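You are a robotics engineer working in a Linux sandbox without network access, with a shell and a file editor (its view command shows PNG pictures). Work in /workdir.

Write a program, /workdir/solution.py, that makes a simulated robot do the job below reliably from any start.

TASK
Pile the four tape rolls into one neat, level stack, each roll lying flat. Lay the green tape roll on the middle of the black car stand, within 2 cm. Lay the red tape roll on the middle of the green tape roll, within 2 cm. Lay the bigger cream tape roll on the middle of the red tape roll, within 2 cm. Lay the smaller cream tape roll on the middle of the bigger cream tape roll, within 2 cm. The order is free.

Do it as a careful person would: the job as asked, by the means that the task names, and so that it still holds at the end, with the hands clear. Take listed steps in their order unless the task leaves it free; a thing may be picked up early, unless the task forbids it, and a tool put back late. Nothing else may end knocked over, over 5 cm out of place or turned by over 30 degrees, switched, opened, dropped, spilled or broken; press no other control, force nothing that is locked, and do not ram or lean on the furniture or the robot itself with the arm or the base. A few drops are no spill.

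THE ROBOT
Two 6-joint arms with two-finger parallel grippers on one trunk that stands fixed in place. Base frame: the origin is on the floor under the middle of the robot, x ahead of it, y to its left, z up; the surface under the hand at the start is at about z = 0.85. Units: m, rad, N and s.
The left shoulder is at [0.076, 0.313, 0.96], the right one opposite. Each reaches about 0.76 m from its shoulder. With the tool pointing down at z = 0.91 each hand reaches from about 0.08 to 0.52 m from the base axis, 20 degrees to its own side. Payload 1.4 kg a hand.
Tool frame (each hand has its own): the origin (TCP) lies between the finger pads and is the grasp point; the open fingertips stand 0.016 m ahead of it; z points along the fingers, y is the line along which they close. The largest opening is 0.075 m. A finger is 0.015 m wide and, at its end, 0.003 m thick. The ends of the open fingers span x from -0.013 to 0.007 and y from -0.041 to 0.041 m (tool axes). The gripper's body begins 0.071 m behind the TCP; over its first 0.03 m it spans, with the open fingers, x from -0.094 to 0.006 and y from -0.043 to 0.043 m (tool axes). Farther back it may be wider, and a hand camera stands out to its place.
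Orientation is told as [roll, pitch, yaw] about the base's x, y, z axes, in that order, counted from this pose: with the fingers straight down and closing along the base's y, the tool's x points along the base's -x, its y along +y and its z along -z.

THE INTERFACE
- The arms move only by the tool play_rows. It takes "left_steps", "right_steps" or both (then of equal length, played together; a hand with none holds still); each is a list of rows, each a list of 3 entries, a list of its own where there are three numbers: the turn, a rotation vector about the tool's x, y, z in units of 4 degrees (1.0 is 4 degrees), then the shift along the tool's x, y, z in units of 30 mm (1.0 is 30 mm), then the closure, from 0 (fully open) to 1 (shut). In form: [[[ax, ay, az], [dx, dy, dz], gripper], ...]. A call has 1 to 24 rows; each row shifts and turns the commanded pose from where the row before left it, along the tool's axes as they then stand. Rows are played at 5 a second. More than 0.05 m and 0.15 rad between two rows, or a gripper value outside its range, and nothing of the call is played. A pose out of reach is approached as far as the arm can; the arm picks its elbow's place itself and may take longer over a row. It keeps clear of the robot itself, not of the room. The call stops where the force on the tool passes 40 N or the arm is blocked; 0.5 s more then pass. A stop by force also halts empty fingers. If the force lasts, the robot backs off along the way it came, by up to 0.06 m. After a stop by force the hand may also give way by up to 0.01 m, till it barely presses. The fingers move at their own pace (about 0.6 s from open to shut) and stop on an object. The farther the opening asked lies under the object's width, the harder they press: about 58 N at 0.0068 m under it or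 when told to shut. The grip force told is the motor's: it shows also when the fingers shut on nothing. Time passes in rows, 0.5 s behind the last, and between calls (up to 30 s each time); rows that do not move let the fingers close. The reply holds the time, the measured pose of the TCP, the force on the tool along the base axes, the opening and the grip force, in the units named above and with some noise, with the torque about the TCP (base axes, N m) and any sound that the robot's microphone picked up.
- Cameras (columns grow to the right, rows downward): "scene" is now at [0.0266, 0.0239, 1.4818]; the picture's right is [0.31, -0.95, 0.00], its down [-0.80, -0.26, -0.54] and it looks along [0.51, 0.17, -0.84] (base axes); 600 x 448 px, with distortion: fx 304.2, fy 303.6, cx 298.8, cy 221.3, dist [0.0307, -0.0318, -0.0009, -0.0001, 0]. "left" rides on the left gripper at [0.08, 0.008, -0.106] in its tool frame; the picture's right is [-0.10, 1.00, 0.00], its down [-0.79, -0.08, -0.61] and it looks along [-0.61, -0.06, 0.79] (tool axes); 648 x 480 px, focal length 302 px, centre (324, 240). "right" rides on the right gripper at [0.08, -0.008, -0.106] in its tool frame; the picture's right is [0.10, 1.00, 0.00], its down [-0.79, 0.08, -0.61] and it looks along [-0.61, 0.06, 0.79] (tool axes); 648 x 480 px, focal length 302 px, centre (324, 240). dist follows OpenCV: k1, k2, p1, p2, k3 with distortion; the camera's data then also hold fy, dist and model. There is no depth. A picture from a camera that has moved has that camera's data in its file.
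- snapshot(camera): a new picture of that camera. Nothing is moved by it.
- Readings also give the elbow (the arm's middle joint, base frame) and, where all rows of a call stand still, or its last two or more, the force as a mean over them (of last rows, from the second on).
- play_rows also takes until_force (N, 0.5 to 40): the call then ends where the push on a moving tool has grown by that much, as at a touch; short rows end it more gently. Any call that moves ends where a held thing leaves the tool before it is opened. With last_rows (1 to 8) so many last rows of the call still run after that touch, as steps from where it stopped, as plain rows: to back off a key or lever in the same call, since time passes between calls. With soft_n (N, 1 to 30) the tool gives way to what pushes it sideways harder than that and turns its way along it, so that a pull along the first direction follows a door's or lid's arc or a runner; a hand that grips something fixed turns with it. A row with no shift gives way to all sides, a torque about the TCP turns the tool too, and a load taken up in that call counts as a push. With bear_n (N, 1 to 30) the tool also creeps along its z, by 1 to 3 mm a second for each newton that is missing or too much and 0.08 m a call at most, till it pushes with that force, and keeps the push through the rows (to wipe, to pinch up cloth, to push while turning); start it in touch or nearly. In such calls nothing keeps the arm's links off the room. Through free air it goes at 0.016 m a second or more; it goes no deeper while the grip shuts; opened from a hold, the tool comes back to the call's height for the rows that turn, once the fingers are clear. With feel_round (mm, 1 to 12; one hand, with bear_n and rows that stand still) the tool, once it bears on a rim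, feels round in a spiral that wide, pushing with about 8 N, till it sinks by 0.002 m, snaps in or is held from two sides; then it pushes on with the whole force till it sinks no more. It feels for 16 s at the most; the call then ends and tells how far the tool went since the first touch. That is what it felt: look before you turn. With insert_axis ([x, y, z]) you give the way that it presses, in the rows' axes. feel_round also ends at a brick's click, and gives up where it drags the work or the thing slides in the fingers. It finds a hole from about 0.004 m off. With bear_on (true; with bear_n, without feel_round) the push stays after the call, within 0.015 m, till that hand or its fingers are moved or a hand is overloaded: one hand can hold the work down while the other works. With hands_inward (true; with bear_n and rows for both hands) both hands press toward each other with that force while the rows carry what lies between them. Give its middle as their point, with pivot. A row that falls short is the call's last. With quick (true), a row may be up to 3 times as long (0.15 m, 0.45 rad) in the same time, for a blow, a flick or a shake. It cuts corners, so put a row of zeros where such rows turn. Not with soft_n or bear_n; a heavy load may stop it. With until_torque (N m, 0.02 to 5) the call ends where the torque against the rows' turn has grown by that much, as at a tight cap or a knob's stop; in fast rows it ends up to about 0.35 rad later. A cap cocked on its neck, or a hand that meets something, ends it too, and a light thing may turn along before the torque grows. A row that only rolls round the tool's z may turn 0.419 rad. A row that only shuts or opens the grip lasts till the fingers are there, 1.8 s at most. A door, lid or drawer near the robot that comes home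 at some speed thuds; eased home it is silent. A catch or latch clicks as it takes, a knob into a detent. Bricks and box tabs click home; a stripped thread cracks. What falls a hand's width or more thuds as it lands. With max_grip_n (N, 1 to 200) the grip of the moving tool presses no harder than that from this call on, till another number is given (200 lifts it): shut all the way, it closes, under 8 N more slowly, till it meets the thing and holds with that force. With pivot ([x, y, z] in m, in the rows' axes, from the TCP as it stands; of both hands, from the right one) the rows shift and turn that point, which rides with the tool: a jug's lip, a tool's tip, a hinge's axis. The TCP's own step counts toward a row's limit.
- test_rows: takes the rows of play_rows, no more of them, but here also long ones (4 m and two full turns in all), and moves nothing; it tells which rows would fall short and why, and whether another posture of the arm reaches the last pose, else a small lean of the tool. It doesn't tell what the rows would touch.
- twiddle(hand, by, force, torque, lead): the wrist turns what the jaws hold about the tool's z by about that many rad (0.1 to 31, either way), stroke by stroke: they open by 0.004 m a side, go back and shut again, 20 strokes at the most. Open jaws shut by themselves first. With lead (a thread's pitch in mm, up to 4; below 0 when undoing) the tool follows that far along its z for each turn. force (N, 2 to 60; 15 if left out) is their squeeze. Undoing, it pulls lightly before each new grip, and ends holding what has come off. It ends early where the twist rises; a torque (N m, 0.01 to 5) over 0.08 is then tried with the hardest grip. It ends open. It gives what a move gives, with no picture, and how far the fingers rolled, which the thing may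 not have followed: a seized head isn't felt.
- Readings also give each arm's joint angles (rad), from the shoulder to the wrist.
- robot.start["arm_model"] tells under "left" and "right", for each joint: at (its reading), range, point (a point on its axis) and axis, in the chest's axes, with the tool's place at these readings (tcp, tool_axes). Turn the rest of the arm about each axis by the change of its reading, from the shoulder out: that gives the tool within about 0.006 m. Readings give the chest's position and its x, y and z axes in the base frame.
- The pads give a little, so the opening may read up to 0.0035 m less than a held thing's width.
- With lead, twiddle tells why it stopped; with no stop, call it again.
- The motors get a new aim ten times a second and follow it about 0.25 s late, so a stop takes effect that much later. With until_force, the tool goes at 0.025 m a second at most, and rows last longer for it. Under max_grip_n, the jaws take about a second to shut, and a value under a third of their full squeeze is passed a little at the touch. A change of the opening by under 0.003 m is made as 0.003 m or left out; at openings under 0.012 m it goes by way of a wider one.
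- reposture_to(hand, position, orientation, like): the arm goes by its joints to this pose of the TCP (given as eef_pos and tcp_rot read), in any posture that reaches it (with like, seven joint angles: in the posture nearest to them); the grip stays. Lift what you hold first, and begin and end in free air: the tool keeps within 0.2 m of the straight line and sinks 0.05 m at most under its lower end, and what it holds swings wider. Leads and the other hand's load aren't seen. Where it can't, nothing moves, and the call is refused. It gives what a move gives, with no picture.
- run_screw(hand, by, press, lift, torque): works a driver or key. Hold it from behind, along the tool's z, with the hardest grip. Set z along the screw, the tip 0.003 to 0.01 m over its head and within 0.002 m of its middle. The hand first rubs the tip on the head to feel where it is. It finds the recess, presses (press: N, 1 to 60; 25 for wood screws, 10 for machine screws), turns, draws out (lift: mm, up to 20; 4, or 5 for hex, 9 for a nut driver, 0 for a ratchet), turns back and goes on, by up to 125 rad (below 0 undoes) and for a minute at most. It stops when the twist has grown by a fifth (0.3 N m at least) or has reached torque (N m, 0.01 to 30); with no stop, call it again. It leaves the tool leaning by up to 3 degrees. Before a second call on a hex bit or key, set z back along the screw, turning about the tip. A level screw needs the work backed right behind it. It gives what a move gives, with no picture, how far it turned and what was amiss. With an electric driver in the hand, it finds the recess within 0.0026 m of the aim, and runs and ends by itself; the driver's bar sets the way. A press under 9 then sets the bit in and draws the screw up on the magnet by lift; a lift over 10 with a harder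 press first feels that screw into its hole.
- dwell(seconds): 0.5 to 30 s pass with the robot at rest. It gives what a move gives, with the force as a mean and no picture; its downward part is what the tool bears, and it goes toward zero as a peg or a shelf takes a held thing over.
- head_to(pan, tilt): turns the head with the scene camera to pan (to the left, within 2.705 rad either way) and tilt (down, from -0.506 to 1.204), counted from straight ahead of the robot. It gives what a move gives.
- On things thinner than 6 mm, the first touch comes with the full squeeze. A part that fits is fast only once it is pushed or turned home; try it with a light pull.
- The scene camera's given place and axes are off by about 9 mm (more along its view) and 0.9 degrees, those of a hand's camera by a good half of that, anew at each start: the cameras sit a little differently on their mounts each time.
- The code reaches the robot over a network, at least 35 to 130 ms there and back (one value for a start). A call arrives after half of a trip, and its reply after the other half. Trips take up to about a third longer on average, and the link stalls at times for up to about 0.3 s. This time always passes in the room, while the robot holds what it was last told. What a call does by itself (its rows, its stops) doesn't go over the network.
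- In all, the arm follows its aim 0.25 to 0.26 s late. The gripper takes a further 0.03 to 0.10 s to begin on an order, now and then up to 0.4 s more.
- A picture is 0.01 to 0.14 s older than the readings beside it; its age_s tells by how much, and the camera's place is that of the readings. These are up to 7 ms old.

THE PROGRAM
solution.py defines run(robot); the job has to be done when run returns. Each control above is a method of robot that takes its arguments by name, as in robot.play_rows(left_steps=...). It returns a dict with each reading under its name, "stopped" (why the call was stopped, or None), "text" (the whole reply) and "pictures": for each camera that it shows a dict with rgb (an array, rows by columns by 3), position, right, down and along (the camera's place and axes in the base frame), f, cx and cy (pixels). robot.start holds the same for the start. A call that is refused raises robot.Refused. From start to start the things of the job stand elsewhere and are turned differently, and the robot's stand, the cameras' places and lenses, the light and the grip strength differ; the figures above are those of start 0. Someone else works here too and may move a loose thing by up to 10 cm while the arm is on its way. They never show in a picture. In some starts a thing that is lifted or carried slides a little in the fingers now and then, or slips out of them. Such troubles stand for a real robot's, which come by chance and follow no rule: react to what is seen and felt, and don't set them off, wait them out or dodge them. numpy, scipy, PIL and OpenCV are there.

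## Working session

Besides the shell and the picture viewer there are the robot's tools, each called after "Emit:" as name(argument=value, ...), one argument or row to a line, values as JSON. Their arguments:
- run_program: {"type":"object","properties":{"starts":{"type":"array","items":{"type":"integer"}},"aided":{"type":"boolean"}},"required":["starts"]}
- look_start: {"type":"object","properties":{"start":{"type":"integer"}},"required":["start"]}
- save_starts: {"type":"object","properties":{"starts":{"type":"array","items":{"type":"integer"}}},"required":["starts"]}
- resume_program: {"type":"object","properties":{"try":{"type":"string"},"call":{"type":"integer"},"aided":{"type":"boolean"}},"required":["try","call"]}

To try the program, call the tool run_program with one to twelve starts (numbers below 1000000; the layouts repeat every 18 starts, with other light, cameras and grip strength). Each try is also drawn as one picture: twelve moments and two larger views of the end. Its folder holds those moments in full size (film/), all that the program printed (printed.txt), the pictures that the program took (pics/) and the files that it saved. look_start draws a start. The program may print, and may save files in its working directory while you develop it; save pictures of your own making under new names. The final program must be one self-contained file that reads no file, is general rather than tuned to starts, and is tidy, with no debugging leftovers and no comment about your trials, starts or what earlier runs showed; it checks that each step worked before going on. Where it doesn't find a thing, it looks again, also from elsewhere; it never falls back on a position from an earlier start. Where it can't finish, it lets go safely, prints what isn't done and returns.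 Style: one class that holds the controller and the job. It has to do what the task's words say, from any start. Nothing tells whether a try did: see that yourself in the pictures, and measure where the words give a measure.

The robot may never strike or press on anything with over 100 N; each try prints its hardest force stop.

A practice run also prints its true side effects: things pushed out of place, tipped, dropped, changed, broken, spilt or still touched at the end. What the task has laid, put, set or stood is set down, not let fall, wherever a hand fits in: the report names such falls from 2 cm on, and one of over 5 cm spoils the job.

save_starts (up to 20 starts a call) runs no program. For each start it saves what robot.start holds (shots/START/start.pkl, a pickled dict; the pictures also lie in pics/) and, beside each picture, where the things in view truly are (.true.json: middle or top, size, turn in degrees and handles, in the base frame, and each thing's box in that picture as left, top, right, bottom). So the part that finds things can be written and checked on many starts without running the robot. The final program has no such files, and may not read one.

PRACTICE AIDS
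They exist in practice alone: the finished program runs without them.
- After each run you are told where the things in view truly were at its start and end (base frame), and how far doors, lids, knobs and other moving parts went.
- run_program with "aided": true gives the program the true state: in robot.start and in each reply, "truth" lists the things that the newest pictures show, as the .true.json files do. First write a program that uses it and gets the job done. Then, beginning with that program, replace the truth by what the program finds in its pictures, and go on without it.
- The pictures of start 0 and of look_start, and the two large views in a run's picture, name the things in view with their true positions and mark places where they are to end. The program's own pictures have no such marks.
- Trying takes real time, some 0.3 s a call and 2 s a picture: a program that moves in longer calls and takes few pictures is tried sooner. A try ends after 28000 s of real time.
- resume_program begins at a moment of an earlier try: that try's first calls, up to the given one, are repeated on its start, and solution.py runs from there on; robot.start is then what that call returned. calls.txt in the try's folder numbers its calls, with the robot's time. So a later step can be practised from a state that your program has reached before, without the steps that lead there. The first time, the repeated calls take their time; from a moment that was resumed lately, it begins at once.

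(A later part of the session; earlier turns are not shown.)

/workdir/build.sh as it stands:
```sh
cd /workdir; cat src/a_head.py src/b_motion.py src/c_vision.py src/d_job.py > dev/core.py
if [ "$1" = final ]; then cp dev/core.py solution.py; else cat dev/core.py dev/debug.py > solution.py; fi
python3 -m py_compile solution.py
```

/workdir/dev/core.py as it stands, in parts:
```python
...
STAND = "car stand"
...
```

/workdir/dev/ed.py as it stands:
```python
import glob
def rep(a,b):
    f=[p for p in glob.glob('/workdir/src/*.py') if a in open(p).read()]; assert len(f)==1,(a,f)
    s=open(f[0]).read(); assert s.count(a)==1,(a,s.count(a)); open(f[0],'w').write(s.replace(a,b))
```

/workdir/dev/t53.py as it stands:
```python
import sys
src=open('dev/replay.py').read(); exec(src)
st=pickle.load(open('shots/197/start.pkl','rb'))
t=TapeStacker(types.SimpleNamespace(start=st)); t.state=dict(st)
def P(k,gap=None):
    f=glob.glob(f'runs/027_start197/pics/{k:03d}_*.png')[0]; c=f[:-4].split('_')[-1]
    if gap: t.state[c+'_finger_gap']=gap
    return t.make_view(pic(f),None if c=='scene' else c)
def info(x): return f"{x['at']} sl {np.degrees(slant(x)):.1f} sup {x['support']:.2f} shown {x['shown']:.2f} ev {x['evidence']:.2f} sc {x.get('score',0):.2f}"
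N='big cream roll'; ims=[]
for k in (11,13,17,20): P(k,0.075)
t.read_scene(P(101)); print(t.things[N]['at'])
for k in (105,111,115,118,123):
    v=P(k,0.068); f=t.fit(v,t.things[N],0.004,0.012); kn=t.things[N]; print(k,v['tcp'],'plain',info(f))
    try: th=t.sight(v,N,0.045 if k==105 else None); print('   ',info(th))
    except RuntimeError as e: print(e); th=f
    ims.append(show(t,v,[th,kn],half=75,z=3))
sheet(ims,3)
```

```bash
cd /workdir && python - <<'E'
import sys; sys.path.insert(0,'dev')
from ed import rep
rep('''        for start in starts:
            if view["side"] and name == STAND:
''','''        # A hand's camera sees only a part of the stand, often against the dark floor: edges alone count.
        by_edges = view["side"] and name == STAND
        least_support = 0.65 if by_edges else 0.55
        least_shown = 0.6 if view["side"] and on_bench else 0.2
        for start in starts:
            if by_edges:
''')
rep('''            # From close by only a part of the stand shows, often against the dark floor.
            merit = 2 * thing["evidence"] if view["side"] and name == STAND else thing["score"] + thing["support"]
            least_shown = 0.6 if view["side"] and on_bench else 0.2
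            least_support = 0.65 if name == STAND else 0.55
''','''            merit = 2 * thing["evidence"] if by_edges else thing["score"] + thing["support"]
''')
E
cat src/a_head.py src/b_motion.py src/c_vision.py src/d_job.py > dev/core.py; diff /tmp/core_v7.py dev/core.py; cat dev/smoke.py | head -60; (python dev/smoke.py 14 2>&1 | tail -12 & python dev/t32.py | cut -c1-150 | head -8; wait); python dev/t38.py | tail -14; python dev/t53.py | tail -2
```

```text
15c15
< STAND_PLATES = ((0.054, 0.038, 0.008, 0.045, 0.052), (0.0615, 0.0475, 0.010, 0.0, 0.006))
---
> STAND_PLATES = ((0.055, 0.040, 0.007, 0.045, 0.0485), (0.062, 0.048, 0.011, 0.0, 0.003))
24a25
> FARTHEST_MOVE = 0.15  # how far a thing may have been moved between two looks
66a68,69
> RISES = (-0.006, -0.003, 0.003, 0.006)  # further starts for a fit that may have missed a thing's height
> LEAST_MERIT, SURE_MERIT = 0.93, 1.6  # of a fit, out of 2
166c169,170
<         self.failed_ways = []  # places and headings of grasps that came to nothing
---
>         self.failed_ways = []  # places and headings of approaches that came to nothing
>         self.stand_proven = False  # whether a hand has seen the stand from close by
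821c825
<                 shows &= (np.abs(eye + share * (rim - eye))[:, :2] > np.add(other[:2], 0.003)).any(1)
---
>                 shows &= (np.abs(eye + share * (rim - eye))[:, :2] > other[:2]).any(1)
823c827
<             if fine and plate[3] > other[3]:  # but the upper plate's near edge is a faint light line
---
>             if fine and plate[3] > other[3]:  # The upper plate's near edge still shows, as a faint line.
846c850,851
<         The result's support is the share of its visible edges that the picture confirms.
---
>         The result's support is the share of its visible edges that the picture confirms. Its
>         evidence is the same, but less where few edges are visible.
848c853
<         thing = dict(start, support=0.0, shown=0.0, edges=0)
---
>         thing = dict(start, support=0.0, evidence=0.0, shown=0.0)
877,878c882,883
<                          support=confirmed.sum() / max(shown.sum(), 20), shown=shown.mean(),
<                          edges=shown.sum())
---
>                          support=confirmed.sum() / max(shown.sum(), 20),
>                          evidence=confirmed.sum() / (shown.sum() + 20), shown=shown.mean())
903a909,912
>         # A hand's camera sees only a part of the stand, often against the dark floor: edges alone count.
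>         by_edges = view["side"] and name == STAND
>         least_support = 0.65 if by_edges else 0.55
>         least_shown = 0.6 if view["side"] and on_bench else 0.2
905c914
<             if view["side"] and name == STAND:
---
>             if by_edges:
907d915
<                 thing["score"] = self.stand_scores(view, thing["at"][None], thing["pose"], on_bench)[0]
914,916c922,923
<             merit = thing["score"] + thing["support"]
<             least_shown = 0.6 if view["side"] and on_bench else 0.2
<             if thing["support"] > 0.55 and thing["shown"] > least_shown and merit > 0.93:
---
>             merit = 2 * thing["evidence"] if by_edges else thing["score"] + thing["support"]
>             if thing["support"] > least_support and thing["shown"] > least_shown and merit > LEAST_MERIT:
939c946,949
<         """Find a thing on the bench, the stand or a layer of the stack, but not where the hands missed it."""
---
>         """Find a thing on the bench, the stand or a layer of the stack.
> 
>         A likeness that isn't sure counts for less where the hands have missed the thing.
>         """
944a955,956
>         if name == STAND and self.stand_proven:
>             places = places[np.linalg.norm(places - self.things[STAND]["at"], axis=1) < FARTHEST_MOVE]
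954,955c966,968
<             thing["doubts"] = sum(other == name and np.linalg.norm(at - thing["at"]) < 0.02
<                                   for other, at in self.false_leads)
---
>             misses = sum(other == name and np.linalg.norm(at - thing["at"]) < 0.02
>                          for other, at in self.false_leads)
>             thing["doubts"] = misses if thing["merit"] < SURE_MERIT else 0
1050a1064
>         self.stand_proven &= name != STAND
1066c1080
<             if found and (not thing or found["support"] > thing["support"] + 0.05):
---
>             if found and (not thing or found["evidence"] > thing["evidence"] + 0.03):
1067a1082,1084
>         if not thing and not reach:  # the search can't find a roll whose face is seen edge on
>             fits = [self.fit(view, dict(known, at=known["at"] + rise * UP), 0.004, 0.012) for rise in RISES]
>             thing = self.best([dict(each, merit=each["support"]) for each in fits if each["support"] > 0.7])
1076a1094,1096
>         self.false_leads = [(other, at) for other, at in self.false_leads
>                             if other != name or apart(at, thing["at"]) > 0.03]
>         self.stand_proven |= name == STAND
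1126c1146
<         return dict(thing, merit=tint * thing["support"] * thing["edges"] / (thing["edges"] + 20))
---
>         return dict(thing, merit=tint * thing["evidence"])
1253,1255c1273
<         if spot is None:
<             self.lay_on_stack(side, name, heading)
<         else:
---
>         if spot is not None:
1258a1277,1284
>             return
>         try:
>             self.lay_on_stack(side, name, heading)
>         except RuntimeError:
>             if self.held:
>                 self.failed_ways.append((self.support_of(name)["at"], heading))
>             raise
>         self.failed_ways.clear()
# replays a logged run's pictures through solution.py with a kinematic stand-in robot, to catch plain bugs
import sys,pickle,os,types
src=open('dev/core.py').read(); exec(src)
exec('def pic'+open('dev/replay.py').read().split('def pic')[1].split('def at(')[0].replace('json.load','__import__("json").load').replace('glob.glob','__import__("glob").glob'))
class R:
    class Refused(Exception): pass
    def __init__(s,n):
        s.start=pickle.load(open(f'shots/{n}/start.pkl','rb')); s.st=dict(s.start,stopped=None,text=''); s.n=0
    def pose(s,side): return np.array(s.st[side+'_eef_pos']),Rotation.from_euler('xyz',s.st[side+'_tcp_rot']).as_matrix()@TOOL_DOWN
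    def play_rows(s,max_grip_n=None,**kw):
        (k,rows),=kw.items(); side=k[:-6]; p,a=s.pose(side); assert 1<=len(rows)<=24
        for t,d,g in rows:
            assert np.linalg.norm(t)*ROW_TURN<0.15 and np.linalg.norm(d)*0.03<0.05 and 0<=g<=1
            p=p+a@np.array(d)*0.03; a=a@turn(np.array(t)*ROW_TURN)
        s.st=dict(s.st); s.st[side+'_eef_pos']=p; s.st[side+'_tcp_rot']=Rotation.from_matrix(a@TOOL_DOWN).as_euler('xyz'); s.st[side+'_finger_gap']=0.075*(1-g); s.n+=1
        return s.st
    def dwell(s,seconds): return s.st
    def head_to(s,pan,tilt): s.st=dict(s.st); s.st['head pan, tilt']=[pan,tilt]; return s.st
    def snapshot(s,camera): return s.start
r=R(int(sys.argv[1])); MAX_ROUNDS=4; run(r); print('calls',r.n)
Looking again: the fingers don't get round the green roll.
Looking again: the green roll is not where it was.
Looking again: the fingers don't get round the green roll.
Looking again: the fingers don't get round the green roll.
Not done: laying the green roll, laying the red roll, laying the big cream roll, laying the small cream roll.
calls 94
[[-5.4  3.1  1.2]]
0.0266   7.9 12.6 53 0.82 |  9.9 14.4 50 0.92 | 10.0 14.1 50 0.94 | 10.0 14.0 51 0.86 | 13.1 13.0 46 0.89 | 12.6 13.8 46 0.91
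0.0259   7.6 13.0 52 0.79 | 10.9 12.7 50 0.89 | 10.8 12.8 50 0.86 | 10.6 12.9 51 0.82 | 14.1 11.4 46 0.89 | 13.2 12.8 46 0.88
0.0257   7.0 14.0 51 0.78 | 10.4 13.4 50 0.85 | 11.1 12.3 50 0.81 | 10.9 12.4 51 0.77 | 14.7 10.2 46 0.89 | 13.7 11.9 46 0.88
0.0258   8.6 11.3 53 0.83 | 10.8 12.9 50 0.88 | 10.9 12.6 50 0.84 | 10.5 13.0 51 0.84 | 14.9 10.0 46 0.90 | 13.8 11.8 46 0.88
0.0260   8.2 12.0 52 0.80 | 10.2 13.8 50 0.92 | 10.8 12.7 50 0.82 | 10.4 13.3 51 0.83 | 14.0 11.4 46 0.89 | 12.9 13.3 46 0.91
0.0261   7.8 12.7 52 0.80 |  9.9 14.2 50 0.93 | 10.8 12.8 50 0.83 | 10.4 13.2 51 0.85 | 13.1 13.0 46 0.89 | 13.0 13.2 46 0.89
0.0256   7.1 14.0 51 0.79 | 10.7 12.9 50 0.86 | 10.9 12.5 50 0.84 | 10.8 12.6 51 0.79 | 14.4 10.7 46 0.89 | 14.0 11.4 46 0.89
114 87 [ 0.3407 -0.1178  0.944 ] [ 0.3423 -0.1204  0.9357] 0.85 | plain fit [ 0.3424 -0.1212  0.9104] 0.75 0.29
       [ 0.3423 -0.1212  0.9104] 0.75 0.29
114 92 [ 0.34   -0.1178  0.9867] [ 0.3379 -0.1261  0.9294] 0.84 | plain fit [ 0.3419 -0.1218  0.9103] 0.05 0.23
       the green roll is not where it was
125 52 [0.4507 0.0087 0.9492] [0.4536 0.0063 0.9356] 0.95 | plain fit [0.4343 0.0187 0.9029] 0.17 0.44
       [0.4354 0.0118 0.9056] 0.92 0.57
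125 57 [0.4461 0.0111 0.9533] [0.4494 0.0084 0.9397] 0.94 | plain fit [0.4358 0.0134 0.905 ] 0.91 0.58
       [0.436  0.0133 0.9049] 0.91 0.58
125 62 [0.4465 0.013  0.9348] [0.4497 0.0104 0.9212] 0.96 | plain fit [0.4354 0.0133 0.9053] 0.93 0.63
       [0.4354 0.0133 0.9053] 0.93 0.63
125 64 [0.4484 0.0121 0.9358] [0.4517 0.0095 0.9222] 0.97 | plain fit [0.4357 0.0138 0.9048] 0.96 0.58
       [0.4357 0.0137 0.9048] 0.96 0.58
125 69 [0.4408 0.0169 0.9722] [0.4526 0.009  0.915 ] 0.99 | plain fit [0.4364 0.0129 0.9052] 0.93 0.66
       [0.4364 0.0129 0.9052] 0.93 0.66
123 [0.6828 0.1492 0.881 ] plain [0.6843 0.1492 0.8758] sl 0.4 sup 0.46 shown 1.00 ev 0.40 sc 1.13
    [0.6879 0.1481 0.8737] sl 0.0 sup 0.80 shown 1.00 ev 0.70 sc 1.13
```

```bash
cd /workdir && sh build.sh && tail -5 solution.py && cp -r src src_v8
```

```text
def run(robot):
    d=Debug(Spy(robot))
    try: d.do_job()
    except Exception: print(traceback.format_exc()); raise
    finally: pickle.dump(d.log,open('log.pkl','wb')); pickle.dump(d.plays,open('plays.pkl','wb'))
```

Emit:
run_program(
  starts=[188,206,224,215,233,199,200,202,203,204,213,209],
  aided=true,
)

```text
start 188: the program ran to its end; ended at 216 s after 144 calls; force stops 0; side effects: none; picture: runs/030_start188/film.png
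truly, at the start (base frame, m): insulating tape middle [0.401, 0.208, 0.859], turned 129.0 degrees; car stand middle [0.341, -0.052, 0.876], turned 126.0 degrees; insulating tape middle [0.544, 0.236, 0.859], turned -10.0 degrees; masking tape roll middle [0.623, 0.169, 0.864], turned 44.0 degrees; lining tape roll middle [0.553, 0.078, 0.856], turned 81.0 degrees; front left wheel middle [0.687, -0.302, 0.88], turned to -0.0 degrees (shut 0.0, open 360.0); steering knuckle middle [0.692, -0.297, 0.881], turned to 0.0 degrees (shut 0.0, open 16.0); suspension arm middle [0.714, -0.278, 0.874], turned to -0.0 degrees (shut 0.0, open 7.0); servo lead middle [0.721, -0.363, 0.861], turned to -0.0 degrees (shut 0.0, open 50.0); suspension arm middle [0.755, -0.229, 0.874], turned to -0.0 degrees (shut 0.0, open 7.0); steering knuckle middle [0.768, -0.203, 0.881], turned to 0.0 degrees (shut 0.0, open 16.0); front right wheel middle [0.773, -0.198, 0.88], turned to 0.0 degrees (shut 0.0, open 360.0); rally car chassis middle [0.803, -0.31, 0.911], turned -39.0 degrees; battery pack middle [0.823, -0.285, 0.871], turned 141.0 degrees; pickup wheel middle [0.743, -0.044, 0.878], turned to -0.0 degrees (shut 0.0, open 360.0); rally car shell middle [0.752, -0.493, 0.89], turned -27.0 degrees
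truly, at the end (base frame, m): insulating tape middle [0.341, -0.052, 0.911], turned 93.0 degrees; car stand middle [0.341, -0.052, 0.876], turned 126.0 degrees; insulating tape middle [0.341, -0.051, 0.93], turned -54.0 degrees; masking tape roll middle [0.338, -0.048, 0.954], turned 7.0 degrees; lining tape roll middle [0.336, -0.049, 0.974], turned 54.0 degrees; spare wheel middle [0.565, 0.585, 0.863], turned -50.0 degrees; spare shock absorber middle [0.604, 0.488, 0.856], turned -78.0 degrees; M3 by 10 screw middle [0.563, -0.185, 0.852], turned 40.0 degrees; spare wheel middle [0.55, 0.675, 0.863], turned -90.0 degrees; spare shock absorber middle [0.663, 0.441, 0.856], turned -23.0 degrees; spare wheel middle [0.645, 0.55, 0.863], turned 30.0 degrees; M3 by 8 screw middle [0.576, -0.168, 0.852], turned -70.0 degrees
truly, parts that move: front left wheel turns from 0 (shut) to 360 (open) degrees: -0 at the start, -0 to -0 on the way, -0 at the end; steering knuckle turns from 0 (shut) to 16 (open) degrees: 0 at the start, 0 to 0 on the way, 0 at the end; suspension arm turns from 0 (shut) to 7 (open) degrees: -0 at the start, -0 to -0 on the way, -0 at the end; servo lead turns from 0 (shut) to 50 (open) degrees: -0 at the start, -0 to -0 on the way, -0 at the end; suspension arm turns from 0 (shut) to 7 (open) degrees: -0 at the start, -0 to -0 on the way, -0 at the end; steering knuckle turns from 0 (shut) to 16 (open) degrees: 0 at the start, 0 to 0 on the way, 0 at the end; front right wheel turns from 0 (shut) to 360 (open) degrees: 0 at the start, 0 to 0 on the way, 0 at the end; pickup wheel turns from 0 (shut) to 360 (open) degrees: -0 at the start, -0 to -0 on the way, -0 at the end

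start 206: the program ran to its end; ended at 214 s after 130 calls; force stops 0; side effects: none; picture: runs/030_start206/film.png
truly, at the start (base frame, m): insulating tape middle [0.401, 0.208, 0.859], turned 129.0 degrees; car stand middle [0.341, -0.052, 0.876], turned 126.0 degrees; insulating tape middle [0.544, 0.236, 0.859], turned -10.0 degrees; masking tape roll middle [0.623, 0.169, 0.864], turned 44.0 degrees; lining tape roll middle [0.553, 0.078, 0.856], turned 81.0 degrees; front left wheel middle [0.687, -0.302, 0.88], turned to -0.0 degrees (shut 0.0, open 360.0); steering knuckle middle [0.692, -0.297, 0.881], turned to 0.0 degrees (shut 0.0, open 16.0); suspension arm middle [0.714, -0.278, 0.874], turned to -0.0 degrees (shut 0.0, open 7.0); servo lead middle [0.721, -0.363, 0.861], turned to -0.0 degrees (shut 0.0, open 50.0); steering knuckle middle [0.768, -0.203, 0.881], turned to 0.0 degrees (shut 0.0, open 16.0); front right wheel middle [0.773, -0.198, 0.88], turned to 0.0 degrees (shut 0.0, open 360.0); rally car chassis middle [0.803, -0.31, 0.911], turned -39.0 degrees; battery pack middle [0.823, -0.285, 0.871], turned 141.0 degrees; rally car shell middle [0.752, -0.493, 0.89], turned -27.0 degrees; pickup wheel middle [0.743, -0.044, 0.878], turned to -0.0 degrees (shut 0.0, open 360.0); M3 by 12 screw middle [0.655, 0.049, 0.852], turned -15.0 degrees
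truly, at the end (base frame, m): insulating tape middle [0.341, -0.054, 0.911], turned 93.0 degrees; car stand middle [0.341, -0.052, 0.876], turned 126.0 degrees; insulating tape middle [0.34, -0.054, 0.93], turned -54.0 degrees; masking tape roll middle [0.338, -0.053, 0.954], turned 6.0 degrees; lining tape roll middle [0.336, -0.052, 0.974], turned 54.0 degrees; spare wheel middle [0.565, 0.585, 0.863], turned -50.0 degrees; spare shock absorber middle [0.604, 0.488, 0.856], turned -78.0 degrees; M3 by 10 screw middle [0.563, -0.185, 0.852], turned 40.0 degrees; spare wheel middle [0.55, 0.675, 0.863], turned -90.0 degrees; spare shock absorber middle [0.663, 0.441, 0.856], turned -23.0 degrees; spare wheel middle [0.645, 0.55, 0.863], turned 30.0 degrees; M3 by 8 screw middle [0.576, -0.168, 0.852], turned -70.0 degrees
truly, parts that move: front left wheel turns from 0 (shut) to 360 (open) degrees: -0 at the start, -0 to -0 on the way, -0 at the end; steering knuckle turns from 0 (shut) to 16 (open) degrees: 0 at the start, 0 to 0 on the way, 0 at the end; suspension arm turns from 0 (shut) to 7 (open) degrees: -0 at the start, -0 to -0 on the way, -0 at the end; servo lead turns from 0 (shut) to 50 (open) degrees: -0 at the start, -0 to -0 on the way, -0 at the end; steering knuckle turns from 0 (shut) to 16 (open) degrees: 0 at the start, 0 to 0 on the way, 0 at the end; front right wheel turns from 0 (shut) to 360 (open) degrees: 0 at the start, 0 to 0 on the way, 0 at the end; pickup wheel turns from 0 (shut) to 360 (open) degrees: -0 at the start, -0 to -0 on the way, -0 at the end; steering knuckle turns from 0 (shut) to 16 (open) degrees: 0 at the start, 0 to 0 on the way, 0 at the end

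start 224: the program ran to its end; ended at 238 s after 151 calls; force stops 0; side effects: none; picture: runs/030_start224/film.png
truly, at the start (base frame, m): insulating tape middle [0.401, 0.208, 0.859], turned 129.0 degrees; car stand middle [0.341, -0.052, 0.876], turned 126.0 degrees; insulating tape middle [0.544, 0.236, 0.859], turned -10.0 degrees; masking tape roll middle [0.623, 0.169, 0.864], turned 44.0 degrees; lining tape roll middle [0.553, 0.078, 0.856], turned 81.0 degrees; front left wheel middle [0.687, -0.302, 0.88], turned to -0.0 degrees (shut 0.0, open 360.0); steering knuckle middle [0.692, -0.297, 0.881], turned to 0.0 degrees (shut 0.0, open 16.0); suspension arm middle [0.714, -0.278, 0.874], turned to -0.0 degrees (shut 0.0, open 7.0); servo lead middle [0.721, -0.363, 0.861], turned to -0.0 degrees (shut 0.0, open 50.0); steering knuckle middle [0.768, -0.203, 0.881], turned to 0.0 degrees (shut 0.0, open 16.0); front right wheel middle [0.773, -0.198, 0.88], turned to 0.0 degrees (shut 0.0, open 360.0); rally car chassis middle [0.803, -0.31, 0.911], turned -39.0 degrees; spare shock absorber middle [0.604, 0.488, 0.856], turned -78.0 degrees; rally car shell middle [0.752, -0.493, 0.89], turned -27.0 degrees; battery pack middle [0.823, -0.285, 0.871], turned 141.0 degrees; pickup wheel middle [0.743, -0.044, 0.878], turned to -0.0 degrees (shut 0.0, open 360.0)
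truly, at the end (base frame, m): insulating tape middle [0.341, -0.052, 0.911], turned 92.0 degrees; car stand middle [0.341, -0.052, 0.876], turned 126.0 degrees; insulating tape middle [0.34, -0.051, 0.93], turned -55.0 degrees; masking tape roll middle [0.337, -0.046, 0.954], turned 2.0 degrees; lining tape roll middle [0.335, -0.043, 0.974], turned 54.0 degrees; spare wheel middle [0.565, 0.585, 0.863], turned -50.0 degrees; spare shock absorber middle [0.604, 0.488, 0.856], turned -78.0 degrees; M3 by 10 screw middle [0.563, -0.185, 0.852], turned 40.0 degrees; spare wheel middle [0.55, 0.675, 0.863], turned -90.0 degrees; spare shock absorber middle [0.663, 0.441, 0.856], turned -23.0 degrees; spare wheel middle [0.645, 0.55, 0.863], turned 30.0 degrees; M3 by 8 screw middle [0.576, -0.168, 0.852], turned -70.0 degrees
truly, parts that move: front left wheel turns from 0 (shut) to 360 (open) degrees: -0 at the start, -0 to -0 on the way, -0 at the end; steering knuckle turns from 0 (shut) to 16 (open) degrees: 0 at the start, 0 to 0 on the way, 0 at the end; suspension arm turns from 0 (shut) to 7 (open) degrees: -0 at the start, -0 to -0 on the way, -0 at the end; servo lead turns from 0 (shut) to 50 (open) degrees: -0 at the start, -0 to -0 on the way, -0 at the end; steering knuckle turns from 0 (shut) to 16 (open) degrees: 0 at the start, 0 to 0 on the way, 0 at the end; front right wheel turns from 0 (shut) to 360 (open) degrees: 0 at the start, 0 to 0 on the way, 0 at the end; pickup wheel turns from 0 (shut) to 360 (open) degrees: -0 at the start, -0 to -0 on the way, -0 at the end; steering knuckle turns from 0 (shut) to 16 (open) degrees: 0 at the start, 0 to 0 on the way, 0 at the end

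start 215: the program ran to its end; ended at 215 s after 141 calls; force stops 0; side effects: none; picture: runs/030_start215/film.png
truly, at the start (base frame, m): insulating tape middle [0.417, 0.208, 0.859], turned -127.0 degrees; car stand middle [0.434, 0.021, 0.876], turned 162.0 degrees; insulating tape middle [0.573, 0.176, 0.859], turned -96.0 degrees; masking tape roll middle [0.686, 0.15, 0.864], turned -158.0 degrees; lining tape roll middle [0.678, -0.047, 0.856], turned -128.0 degrees; front left wheel middle [0.787, -0.302, 0.88], turned to -0.0 degrees (shut 0.0, open 360.0); steering knuckle middle [0.792, -0.297, 0.881], turned to 0.0 degrees (shut 0.0, open 16.0); suspension arm middle [0.814, -0.278, 0.874], turned to -0.0 degrees (shut 0.0, open 7.0); servo lead middle [0.821, -0.363, 0.861], turned to -0.0 degrees (shut 0.0, open 50.0)
truly, at the end (base frame, m): insulating tape middle [0.433, 0.022, 0.911], turned -149.0 degrees; car stand middle [0.434, 0.021, 0.876], turned 162.0 degrees; insulating tape middle [0.434, 0.021, 0.93], turned -120.0 degrees; masking tape roll middle [0.435, 0.021, 0.954], turned 178.0 degrees; lining tape roll middle [0.439, 0.026, 0.974], turned -109.0 degrees
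truly, parts that move: front left wheel turns from 0 (shut) to 360 (open) degrees: -0 at the start, -0 to -0 on the way, -0 at the end; steering knuckle turns from 0 (shut) to 16 (open) degrees: 0 at the start, 0 to 0 on the way, 0 at the end; suspension arm turns from 0 (shut) to 7 (open) degrees: -0 at the start, -0 to -0 on the way, -0 at the end; servo lead turns from 0 (shut) to 50 (open) degrees: -0 at the start, -0 to -0 on the way, -0 at the end; pickup wheel turns from 0 (shut) to 360 (open) degrees: -0 at the start, -0 to -0 on the way, -0 at the end; pickup wheel turns from 0 (shut) to 360 (open) degrees: -0 at the start, -0 to -0 on the way, -0 at the end; pickup wheel turns from 0 (shut) to 360 (open) degrees: -0 at the start, -0 to -0 on the way, -0 at the end; front right wheel turns from 0 (shut) to 360 (open) degrees: 0 at the start, 0 to 0 on the way, 0 at the end

start 233: the program ran to its end; ended at 237 s after 150 calls; force stops 0; side effects: none; picture: runs/030_start233/film.png
truly, at the start (base frame, m): insulating tape middle [0.417, 0.208, 0.859], turned -127.0 degrees; car stand middle [0.434, 0.021, 0.876], turned 162.0 degrees; insulating tape middle [0.573, 0.176, 0.859], turned -96.0 degrees; masking tape roll middle [0.686, 0.15, 0.864], turned -158.0 degrees; lining tape roll middle [0.678, -0.047, 0.856], turned -128.0 degrees; front left wheel middle [0.787, -0.302, 0.88], turned to -0.0 degrees (shut 0.0, open 360.0); steering knuckle middle [0.792, -0.297, 0.881], turned to 0.0 degrees (shut 0.0, open 16.0); suspension arm middle [0.814, -0.278, 0.874], turned to -0.0 degrees (shut 0.0, open 7.0)
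truly, at the end (base frame, m): insulating tape middle [0.436, 0.018, 0.911], turned -148.0 degrees; car stand middle [0.434, 0.021, 0.876], turned 162.0 degrees; insulating tape middle [0.436, 0.017, 0.93], turned -119.0 degrees; masking tape roll middle [0.435, 0.019, 0.954], turned 178.0 degrees; lining tape roll middle [0.436, 0.021, 0.974], turned -110.0 degrees
truly, parts that move: front left wheel turns from 0 (shut) to 360 (open) degrees: -0 at the start, -0 to -0 on the way, -0 at the end; steering knuckle turns from 0 (shut) to 16 (open) degrees: 0 at the start, 0 to 0 on the way, 0 at the end; suspension arm turns from 0 (shut) to 7 (open) degrees: -0 at the start, -0 to -0 on the way, -0 at the end; pickup wheel turns from 0 (shut) to 360 (open) degrees: -0 at the start, -0 to -0 on the way, -0 at the end; pickup wheel turns from 0 (shut) to 360 (open) degrees: -0 at the start, -0 to -0 on the way, -0 at the end; pickup wheel turns from 0 (shut) to 360 (open) degrees: -0 at the start, -0 to -0 on the way, -0 at the end; front right wheel turns from 0 (shut) to 360 (open) degrees: 0 at the start, 0 to 0 on the way, 0 at the end; pickup wheel turns from 0 (shut) to 360 (open) degrees: -0 at the start, -0 to -0 on the way, -0 at the end

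start 199: the program ran to its end; ended at 259 s after 174 calls; force stops 0; side effects: none; picture: runs/030_start199/film.png
truly, at the start (base frame, m): insulating tape middle [0.378, 0.114, 0.859], turned -102.0 degrees; car stand middle [0.4, -0.109, 0.876], turned -130.0 degrees; insulating tape middle [0.529, 0.133, 0.859], turned 45.0 degrees; masking tape roll middle [0.599, 0.04, 0.864], turned -129.0 degrees; lining tape roll middle [0.58, -0.059, 0.856], turned 85.0 degrees; M3 by 10 screw middle [0.563, -0.235, 0.852], turned 40.0 degrees; used cable tie middle [0.581, 0.364, 0.852], turned -70.0 degrees; spare shock absorber middle [0.663, 0.391, 0.856], turned -23.0 degrees; spare wheel middle [0.565, 0.535, 0.863], turned -50.0 degrees; front left wheel middle [0.687, -0.352, 0.88], turned to -0.0 degrees (shut 0.0, open 360.0); suspension arm middle [0.714, -0.328, 0.874], turned to -0.0 degrees (shut 0.0, open 7.0); spare wheel middle [0.645, 0.5, 0.863], turned 30.0 degrees; spare wheel middle [0.55, 0.625, 0.863], turned -90.0 degrees; M3 by 8 screw middle [0.636, 0.028, 0.852], turned 70.0 degrees; front right wheel middle [0.773, -0.248, 0.88], turned to 0.0 degrees (shut 0.0, open 360.0); M3 by 12 screw middle [0.655, -0.001, 0.852], turned -15.0 degrees
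truly, at the end (base frame, m): insulating tape middle [0.468, -0.044, 0.911], turned -128.0 degrees; car stand middle [0.465, -0.045, 0.876], turned -128.0 degrees; insulating tape middle [0.47, -0.046, 0.93], turned 29.0 degrees; masking tape roll middle [0.467, -0.044, 0.954], turned -147.0 degrees; lining tape roll middle [0.468, -0.042, 0.974], turned 34.0 degrees; spare wheel middle [0.565, 0.535, 0.863], turned -50.0 degrees; spare shock absorber middle [0.604, 0.438, 0.856], turned -78.0 degrees; spare wheel middle [0.55, 0.625, 0.863], turned -90.0 degrees; spare wheel middle [0.645, 0.5, 0.863], turned 30.0 degrees; spare shock absorber middle [0.663, 0.391, 0.856], turned -23.0 degrees; front left wheel middle [0.687, -0.352, 0.88], turned to -0.0 degrees (shut 0.0, open 360.0); spare wheel middle [0.638, 0.605, 0.863], turned -10.0 degrees; steering knuckle middle [0.692, -0.347, 0.881], turned to 0.0 degrees (shut 0.0, open 16.0)
truly, parts that move: front left wheel turns from 0 (shut) to 360 (open) degrees: -0 at the start, -0 to -0 on the way, -0 at the end; suspension arm turns from 0 (shut) to 7 (open) degrees: -0 at the start, -0 to -0 on the way, -0 at the end; front right wheel turns from 0 (shut) to 360 (open) degrees: 0 at the start, 0 to 0 on the way, 0 at the end; pickup wheel turns from 0 (shut) to 360 (open) degrees: -0 at the start, -0 to -0 on the way, -0 at the end; steering knuckle turns from 0 (shut) to 16 (open) degrees: 0 at the start, 0 to 0 on the way, 0 at the end; pickup wheel turns from 0 (shut) to 360 (open) degrees: -0 at the start, -0 to -0 on the way, -0 at the end; pickup wheel turns from 0 (shut) to 360 (open) degrees: -0 at the start, -0 to -0 on the way, -0 at the end; pickup wheel turns from 0 (shut) to 360 (open) degrees: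 -0 at the start, -0 to -0 on the way, -0 at the end

start 200: the program ran to its end; ended at 236 s after 166 calls; force stops 0; side effects: none; picture: runs/030_start200/film.png
truly, at the start (base frame, m): insulating tape middle [0.417, 0.166, 0.859], turned 71.0 degrees; car stand middle [0.455, 0.006, 0.876], turned 166.0 degrees; insulating tape middle [0.515, 0.193, 0.859], turned -80.0 degrees; masking tape roll middle [0.623, -0.03, 0.864], turned -3.0 degrees; lining tape roll middle [0.599, -0.116, 0.856], turned 48.0 degrees; M3 by 10 screw middle [0.613, -0.235, 0.852], turned 40.0 degrees; spare wheel middle [0.615, 0.535, 0.863], turned -50.0 degrees; spare shock absorber middle [0.713, 0.391, 0.856], turned -23.0 degrees; front left wheel middle [0.737, -0.352, 0.88], turned to -0.0 degrees (shut 0.0, open 360.0); spare wheel middle [0.695, 0.5, 0.863], turned 30.0 degrees; suspension arm middle [0.764, -0.328, 0.874], turned to -0.0 degrees (shut 0.0, open 7.0); M3 by 8 screw middle [0.686, 0.028, 0.852], turned 70.0 degrees; spare wheel middle [0.688, 0.605, 0.863], turned -10.0 degrees; steering knuckle middle [0.818, -0.253, 0.881], turned to 0.0 degrees (shut 0.0, open 16.0); M3 by 12 screw middle [0.705, -0.001, 0.852], turned -15.0 degrees; front right wheel middle [0.823, -0.248, 0.88], turned to 0.0 degrees (shut 0.0, open 360.0)
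truly, at the end (base frame, m): insulating tape middle [0.456, 0.006, 0.911], turned 55.0 degrees; car stand middle [0.455, 0.006, 0.876], turned 166.0 degrees; insulating tape middle [0.457, 0.004, 0.93], turned -111.0 degrees; masking tape roll middle [0.455, 0.003, 0.954], turned 0.0 degrees; lining tape roll middle [0.453, 0.004, 0.974], turned 68.0 degrees; spare wheel middle [0.615, 0.535, 0.863], turned -50.0 degrees; spare shock absorber middle [0.654, 0.438, 0.856], turned -78.0 degrees; spare wheel middle [0.6, 0.625, 0.863], turned -90.0 degrees
truly, parts that move: front left wheel turns from 0 (shut) to 360 (open) degrees: -0 at the start, -0 to -0 on the way, -0 at the end; suspension arm turns from 0 (shut) to 7 (open) degrees: -0 at the start, -0 to -0 on the way, -0 at the end; steering knuckle turns from 0 (shut) to 16 (open) degrees: 0 at the start, 0 to 0 on the way, 0 at the end; front right wheel turns from 0 (shut) to 360 (open) degrees: 0 at the start, 0 to 0 on the way, 0 at the end; pickup wheel turns from 0 (shut) to 360 (open) degrees: -0 at the start, -0 to -0 on the way, -0 at the end; steering knuckle turns from 0 (shut) to 16 (open) degrees: 0 at the start, 0 to 0 on the way, 0 at the end; suspension arm turns from 0 (shut) to 7 (open) degrees: -0 at the start, -0 to -0 on the way, -0 at the end; suspension arm turns from 0 (shut) to 7 (open) degrees: -0 at the start, -0 to -0 on the way, -0 at the end

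start 202: the program ran to its end; ended at 245 s after 157 calls; force stops 0; side effects: none; picture: runs/030_start202/film.png
truly, at the start (base frame, m): insulating tape middle [0.462, 0.159, 0.859], turned 50.0 degrees; car stand middle [0.462, -0.018, 0.876], turned 117.0 degrees; insulating tape middle [0.573, 0.205, 0.859], turned 77.0 degrees; masking tape roll middle [0.707, 0.125, 0.864], turned -22.0 degrees; lining tape roll middle [0.689, -0.095, 0.856], turned -161.0 degrees; M3 by 10 screw middle [0.613, -0.235, 0.852], turned 40.0 degrees; front left wheel middle [0.737, -0.352, 0.88], turned to -0.0 degrees (shut 0.0, open 360.0); steering knuckle middle [0.742, -0.347, 0.881], turned to 0.0 degrees (shut 0.0, open 16.0); suspension arm middle [0.764, -0.328, 0.874], turned to -0.0 degrees (shut 0.0, open 7.0); servo lead middle [0.771, -0.413, 0.861], turned to -0.0 degrees (shut 0.0, open 50.0); suspension arm middle [0.805, -0.279, 0.874], turned to -0.0 degrees (shut 0.0, open 7.0); steering knuckle middle [0.818, -0.253, 0.881], turned to 0.0 degrees (shut 0.0, open 16.0); M3 by 12 screw middle [0.705, -0.001, 0.852], turned -15.0 degrees; front right wheel middle [0.823, -0.248, 0.88], turned to 0.0 degrees (shut 0.0, open 360.0); M3 by 8 screw middle [0.686, 0.028, 0.852], turned 70.0 degrees; pickup wheel middle [0.793, -0.094, 0.878], turned to -0.0 degrees (shut 0.0, open 360.0)
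truly, at the end (base frame, m): insulating tape middle [0.463, -0.021, 0.911], turned 35.0 degrees; car stand middle [0.462, -0.018, 0.876], turned 117.0 degrees; insulating tape middle [0.464, -0.022, 0.93], turned 49.0 degrees; masking tape roll middle [0.462, -0.022, 0.954], turned -44.0 degrees; lining tape roll middle [0.464, -0.022, 0.974], turned -145.0 degrees; spare wheel middle [0.615, 0.535, 0.863], turned -50.0 degrees; spare shock absorber middle [0.654, 0.438, 0.856], turned -78.0 degrees; spare wheel middle [0.6, 0.625, 0.863], turned -90.0 degrees
truly, parts that move: front left wheel turns from 0 (shut) to 360 (open) degrees: -0 at the start, -0 to -0 on the way, -0 at the end; steering knuckle turns from 0 (shut) to 16 (open) degrees: 0 at the start, 0 to 0 on the way, 0 at the end; suspension arm turns from 0 (shut) to 7 (open) degrees: -0 at the start, -0 to -0 on the way, -0 at the end; servo lead turns from 0 (shut) to 50 (open) degrees: -0 at the start, -0 to -0 on the way, -0 at the end; suspension arm turns from 0 (shut) to 7 (open) degrees: -0 at the start, -0 to -0 on the way, -0 at the end; steering knuckle turns from 0 (shut) to 16 (open) degrees: 0 at the start, 0 to 0 on the way, 0 at the end; front right wheel turns from 0 (shut) to 360 (open) degrees: 0 at the start, 0 to 0 on the way, 0 at the end; pickup wheel turns from 0 (shut) to 360 (open) degrees: -0 at the start, -0 to -0 on the way, -0 at the end

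start 203: the program ran to its end; ended at 260 s after 168 calls; force stops 0; side effects: none; picture: runs/030_start203/film.png
truly, at the start (base frame, m): insulating tape middle [0.381, 0.04, 0.859], turned 130.0 degrees; car stand middle [0.378, -0.099, 0.876], turned 79.0 degrees; insulating tape middle [0.598, 0.076, 0.859], turned 172.0 degrees; masking tape roll middle [0.636, -0.102, 0.864], turned 112.0 degrees; lining tape roll middle [0.643, -0.173, 0.856], turned 72.0 degrees; front left wheel middle [0.737, -0.402, 0.88], turned to -0.0 degrees (shut 0.0, open 360.0); steering knuckle middle [0.742, -0.397, 0.881], turned to 0.0 degrees (shut 0.0, open 16.0); suspension arm middle [0.764, -0.378, 0.874], turned to -0.0 degrees (shut 0.0, open 7.0); M3 by 8 screw middle [0.686, -0.022, 0.852], turned 70.0 degrees; servo lead middle [0.771, -0.463, 0.861], turned to -0.0 degrees (shut 0.0, open 50.0); suspension arm middle [0.805, -0.329, 0.874], turned to -0.0 degrees (shut 0.0, open 7.0); steering knuckle middle [0.818, -0.303, 0.881], turned to 0.0 degrees (shut 0.0, open 16.0); front right wheel middle [0.823, -0.298, 0.88], turned to 0.0 degrees (shut 0.0, open 360.0); pickup wheel middle [0.793, -0.144, 0.878], turned to -0.0 degrees (shut 0.0, open 360.0)
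truly, at the end (base frame, m): insulating tape middle [0.378, -0.1, 0.911], turned 128.0 degrees; car stand middle [0.378, -0.099, 0.876], turned 79.0 degrees; insulating tape middle [0.377, -0.099, 0.93], turned 144.0 degrees; masking tape roll middle [0.377, -0.1, 0.954], turned 158.0 degrees; lining tape roll middle [0.374, -0.102, 0.974], turned 93.0 degrees; spare wheel middle [0.615, 0.485, 0.863], turned -50.0 degrees; spare wheel middle [0.6, 0.575, 0.863], turned -90.0 degrees; spare shock absorber middle [0.654, 0.388, 0.856], turned -78.0 degrees
truly, parts that move: front left wheel turns from 0 (shut) to 360 (open) degrees: -0 at the start, -0 to -0 on the way, -0 at the end; steering knuckle turns from 0 (shut) to 16 (open) degrees: 0 at the start, 0 to 0 on the way, 0 at the end; suspension arm turns from 0 (shut) to 7 (open) degrees: -0 at the start, -0 to -0 on the way, -0 at the end; servo lead turns from 0 (shut) to 50 (open) degrees: -0 at the start, -0 to -0 on the way, -0 at the end; suspension arm turns from 0 (shut) to 7 (open) degrees: -0 at the start, -0 to -0 on the way, -0 at the end; steering knuckle turns from 0 (shut) to 16 (open) degrees: 0 at the start, 0 to 0 on the way, 0 at the end; front right wheel turns from 0 (shut) to 360 (open) degrees: 0 at the start, 0 to 0 on the way, 0 at the end; pickup wheel turns from 0 (shut) to 360 (open) degrees: -0 at the start, -0 to -0 on the way, -0 at the end

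start 204: the program ran to its end; ended at 255 s after 164 calls; force stops 0; side effects: none; picture: runs/030_start204/film.png
truly, at the start (base frame, m): insulating tape middle [0.384, 0.059, 0.859], turned -174.0 degrees; car stand middle [0.338, -0.126, 0.876], turned 144.0 degrees; insulating tape middle [0.527, 0.082, 0.859], turned 162.0 degrees; masking tape roll middle [0.622, 0.022, 0.864], turned 115.0 degrees; lining tape roll middle [0.686, -0.151, 0.856], turned 156.0 degrees; used cable tie middle [0.581, 0.313, 0.852], turned -70.0 degrees; spare shock absorber middle [0.605, 0.387, 0.856], turned -78.0 degrees; used cable tie middle [0.611, 0.302, 0.852], turned -20.0 degrees; used cable tie middle [0.641, 0.292, 0.852], turned 30.0 degrees; spare shock absorber middle [0.663, 0.341, 0.856], turned -23.0 degrees; spare wheel middle [0.55, 0.575, 0.863], turned -90.0 degrees; spare wheel middle [0.645, 0.45, 0.863], turned 30.0 degrees
truly, at the end (base frame, m): insulating tape middle [0.336, -0.128, 0.911], turned 169.0 degrees; car stand middle [0.338, -0.126, 0.876], turned 144.0 degrees; insulating tape middle [0.336, -0.127, 0.93], turned 130.0 degrees; masking tape roll middle [0.336, -0.126, 0.954], turned 90.0 degrees; lining tape roll middle [0.335, -0.126, 0.974], turned 175.0 degrees; spare wheel middle [0.565, 0.485, 0.863], turned -50.0 degrees; spare wheel middle [0.55, 0.575, 0.863], turned -90.0 degrees; spare shock absorber middle [0.605, 0.387, 0.856], turned -78.0 degrees; spare wheel middle [0.645, 0.45, 0.863], turned 30.0 degrees; spare wheel middle [0.638, 0.555, 0.863], turned -10.0 degrees; spare shock absorber middle [0.663, 0.341, 0.856], turned -23.0 degrees; front left wheel middle [0.687, -0.402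, 0.88], turned to -0.0 degrees (shut 0.0, open 360.0)
truly, parts that move: front left wheel turns from 0 (shut) to 360 (open) degrees: -0 at the start, -0 to -0 on the way, -0 at the end; pickup wheel turns from 0 (shut) to 360 (open) degrees: -0 at the start, -0 to -0 on the way, -0 at the end; pickup wheel turns from 0 (shut) to 360 (open) degrees: -0 at the start, -0 to -0 on the way, -0 at the end; pickup wheel turns from 0 (shut) to 360 (open) degrees: -0 at the start, -0 to -0 on the way, -0 at the end; steering knuckle turns from 0 (shut) to 16 (open) degrees: 0 at the start, 0 to 0 on the way, 0 at the end; front right wheel turns from 0 (shut) to 360 (open) degrees: 0 at the start, 0 to 0 on the way, 0 at the end; pickup wheel turns from 0 (shut) to 360 (open) degrees: -0 at the start, -0 to -0 on the way, -0 at the end; suspension arm turns from 0 (shut) to 7 (open) degrees: -0 at the start, -0 to -0 on the way, -0 at the end

start 213: the program ran to its end; ended at 240 s after 160 calls; force stops 0; side effects: none; picture: runs/030_start213/film.png
truly, at the start (base frame, m): insulating tape middle [0.363, 0.072, 0.859], turned -155.0 degrees; car stand middle [0.412, -0.06, 0.876], turned -61.0 degrees; insulating tape middle [0.546, 0.194, 0.859], turned 142.0 degrees; masking tape roll middle [0.658, 0.044, 0.864], turned 62.0 degrees; lining tape roll middle [0.693, -0.134, 0.856], turned -12.0 degrees; M3 by 10 screw middle [0.563, -0.285, 0.852], turned 40.0 degrees; M3 by 8 screw middle [0.576, -0.268, 0.852], turned -70.0 degrees; front left wheel middle [0.687, -0.402, 0.88], turned to -0.0 degrees (shut 0.0, open 360.0); steering knuckle middle [0.692, -0.397, 0.881], turned to 0.0 degrees (shut 0.0, open 16.0); suspension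 arm middle [0.714, -0.378, 0.874], turned to -0.0 degrees (shut 0.0, open 7.0); suspension arm middle [0.755, -0.329, 0.874], turned to -0.0 degrees (shut 0.0, open 7.0); M3 by 12 screw middle [0.655, -0.051, 0.852], turned -15.0 degrees; M3 by 8 screw middle [0.636, -0.022, 0.852], turned 70.0 degrees; steering knuckle middle [0.768, -0.303, 0.881], turned to 0.0 degrees (shut 0.0, open 16.0); front right wheel middle [0.773, -0.298, 0.88], turned to 0.0 degrees (shut 0.0, open 360.0); pickup wheel middle [0.743, -0.144, 0.878], turned to -0.0 degrees (shut 0.0, open 360.0)
truly, at the end (base frame, m): insulating tape middle [0.411, -0.061, 0.911], turned -171.0 degrees; car stand middle [0.412, -0.06, 0.876], turned -61.0 degrees; insulating tape middle [0.413, -0.063, 0.93], turned 109.0 degrees; masking tape roll middle [0.413, -0.062, 0.954], turned 37.0 degrees; lining tape roll middle [0.41, -0.063, 0.974], turned 5.0 degrees; spare wheel middle [0.565, 0.485, 0.863], turned -50.0 degrees; spare wheel middle [0.55, 0.575, 0.863], turned -90.0 degrees; spare shock absorber middle [0.604, 0.388, 0.856], turned -78.0 degrees; spare wheel middle [0.645, 0.45, 0.863], turned 30.0 degrees; spare wheel middle [0.638, 0.555, 0.863], turned -10.0 degrees; spare shock absorber middle [0.663, 0.341, 0.856], turned -23.0 degrees; front left wheel middle [0.687, -0.402, 0.88], turned to -0.0 degrees (shut 0.0, open 360.0); steering knuckle middle [0.692, -0.397, 0.881], turned to 0.0 degrees (shut 0.0, open 16.0)
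truly, parts that move: front left wheel turns from 0 (shut) to 360 (open) degrees: -0 at the start, -0 to -0 on the way, -0 at the end; steering knuckle turns from 0 (shut) to 16 (open) degrees: 0 at the start, 0 to 0 on the way, 0 at the end; suspension arm turns from 0 (shut) to 7 (open) degrees: -0 at the start, -0 to -0 on the way, -0 at the end; suspension arm turns from 0 (shut) to 7 (open) degrees: -0 at the start, -0 to -0 on the way, -0 at the end; steering knuckle turns from 0 (shut) to 16 (open) degrees: 0 at the start, 0 to 0 on the way, 0 at the end; front right wheel turns from 0 (shut) to 360 (open) degrees: 0 at the start, 0 to 0 on the way, 0 at the end; pickup wheel turns from 0 (shut) to 360 (open) degrees: -0 at the start, -0 to -0 on the way, -0 at the end; steering knuckle turns from 0 (shut) to 16 (open) degrees: 0 at the start, 0 to 0 on the way, 0 at the end

start 209: the program ran to its end; ended at 249 s after 162 calls; force stops 0; side effects: none; picture: runs/030_start209/film.png
truly, at the start (base frame, m): insulating tape middle [0.385, 0.1, 0.859], turned 23.0 degrees; car stand middle [0.495, -0.162, 0.876], turned 168.0 degrees; insulating tape middle [0.568, 0.132, 0.859], turned -95.0 degrees; masking tape roll middle [0.6, -0.071, 0.864], turned 174.0 degrees; lining tape roll middle [0.618, -0.003, 0.856], turned -82.0 degrees; used cable tie middle [0.631, 0.314, 0.852], turned -70.0 degrees; spare shock absorber middle [0.654, 0.388, 0.856], turned -78.0 degrees; used cable tie middle [0.661, 0.302, 0.852], turned -20.0 degrees; spare wheel middle [0.6, 0.575, 0.863], turned -90.0 degrees; spare shock absorber middle [0.713, 0.341, 0.856], turned -23.0 degrees
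truly, at the end (base frame, m): insulating tape middle [0.492, -0.164, 0.911], turned -14.0 degrees; car stand middle [0.495, -0.162, 0.876], turned 168.0 degrees; insulating tape middle [0.496, -0.165, 0.93], turned -123.0 degrees; masking tape roll middle [0.493, -0.166, 0.954], turned -166.0 degrees; lining tape roll middle [0.491, -0.167, 0.974], turned -81.0 degrees; spare wheel middle [0.615, 0.485, 0.863], turned -50.0 degrees; spare wheel middle [0.6, 0.575, 0.863], turned -90.0 degrees; spare shock absorber middle [0.654, 0.388, 0.856], turned -78.0 degrees
truly, parts that move: pickup wheel turns from 0 (shut) to 360 (open) degrees: -0 at the start, -0 to -0 on the way, -0 at the end; steering knuckle turns from 0 (shut) to 16 (open) degrees: 0 at the start, 0 to 0 on the way, 0 at the end; front right wheel turns from 0 (shut) to 360 (open) degrees: 0 at the start, 0 to 0 on the way, 0 at the end; front left wheel turns from 0 (shut) to 360 (open) degrees: -0 at the start, -0 to -0 on the way, -0 at the end; suspension arm turns from 0 (shut) to 7 (open) degrees: -0 at the start, -0 to -0 on the way, -0 at the end; suspension arm turns from 0 (shut) to 7 (open) degrees: -0 at the start, -0 to -0 on the way, -0 at the end; pickup wheel turns from 0 (shut) to 360 (open) degrees: -0 at the start, -0 to -0 on the way, -0 at the end; pickup wheel turns from 0 (shut) to 360 (open) degrees: -0 at the start, -0 to -0 on the way, -0 at the end
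```

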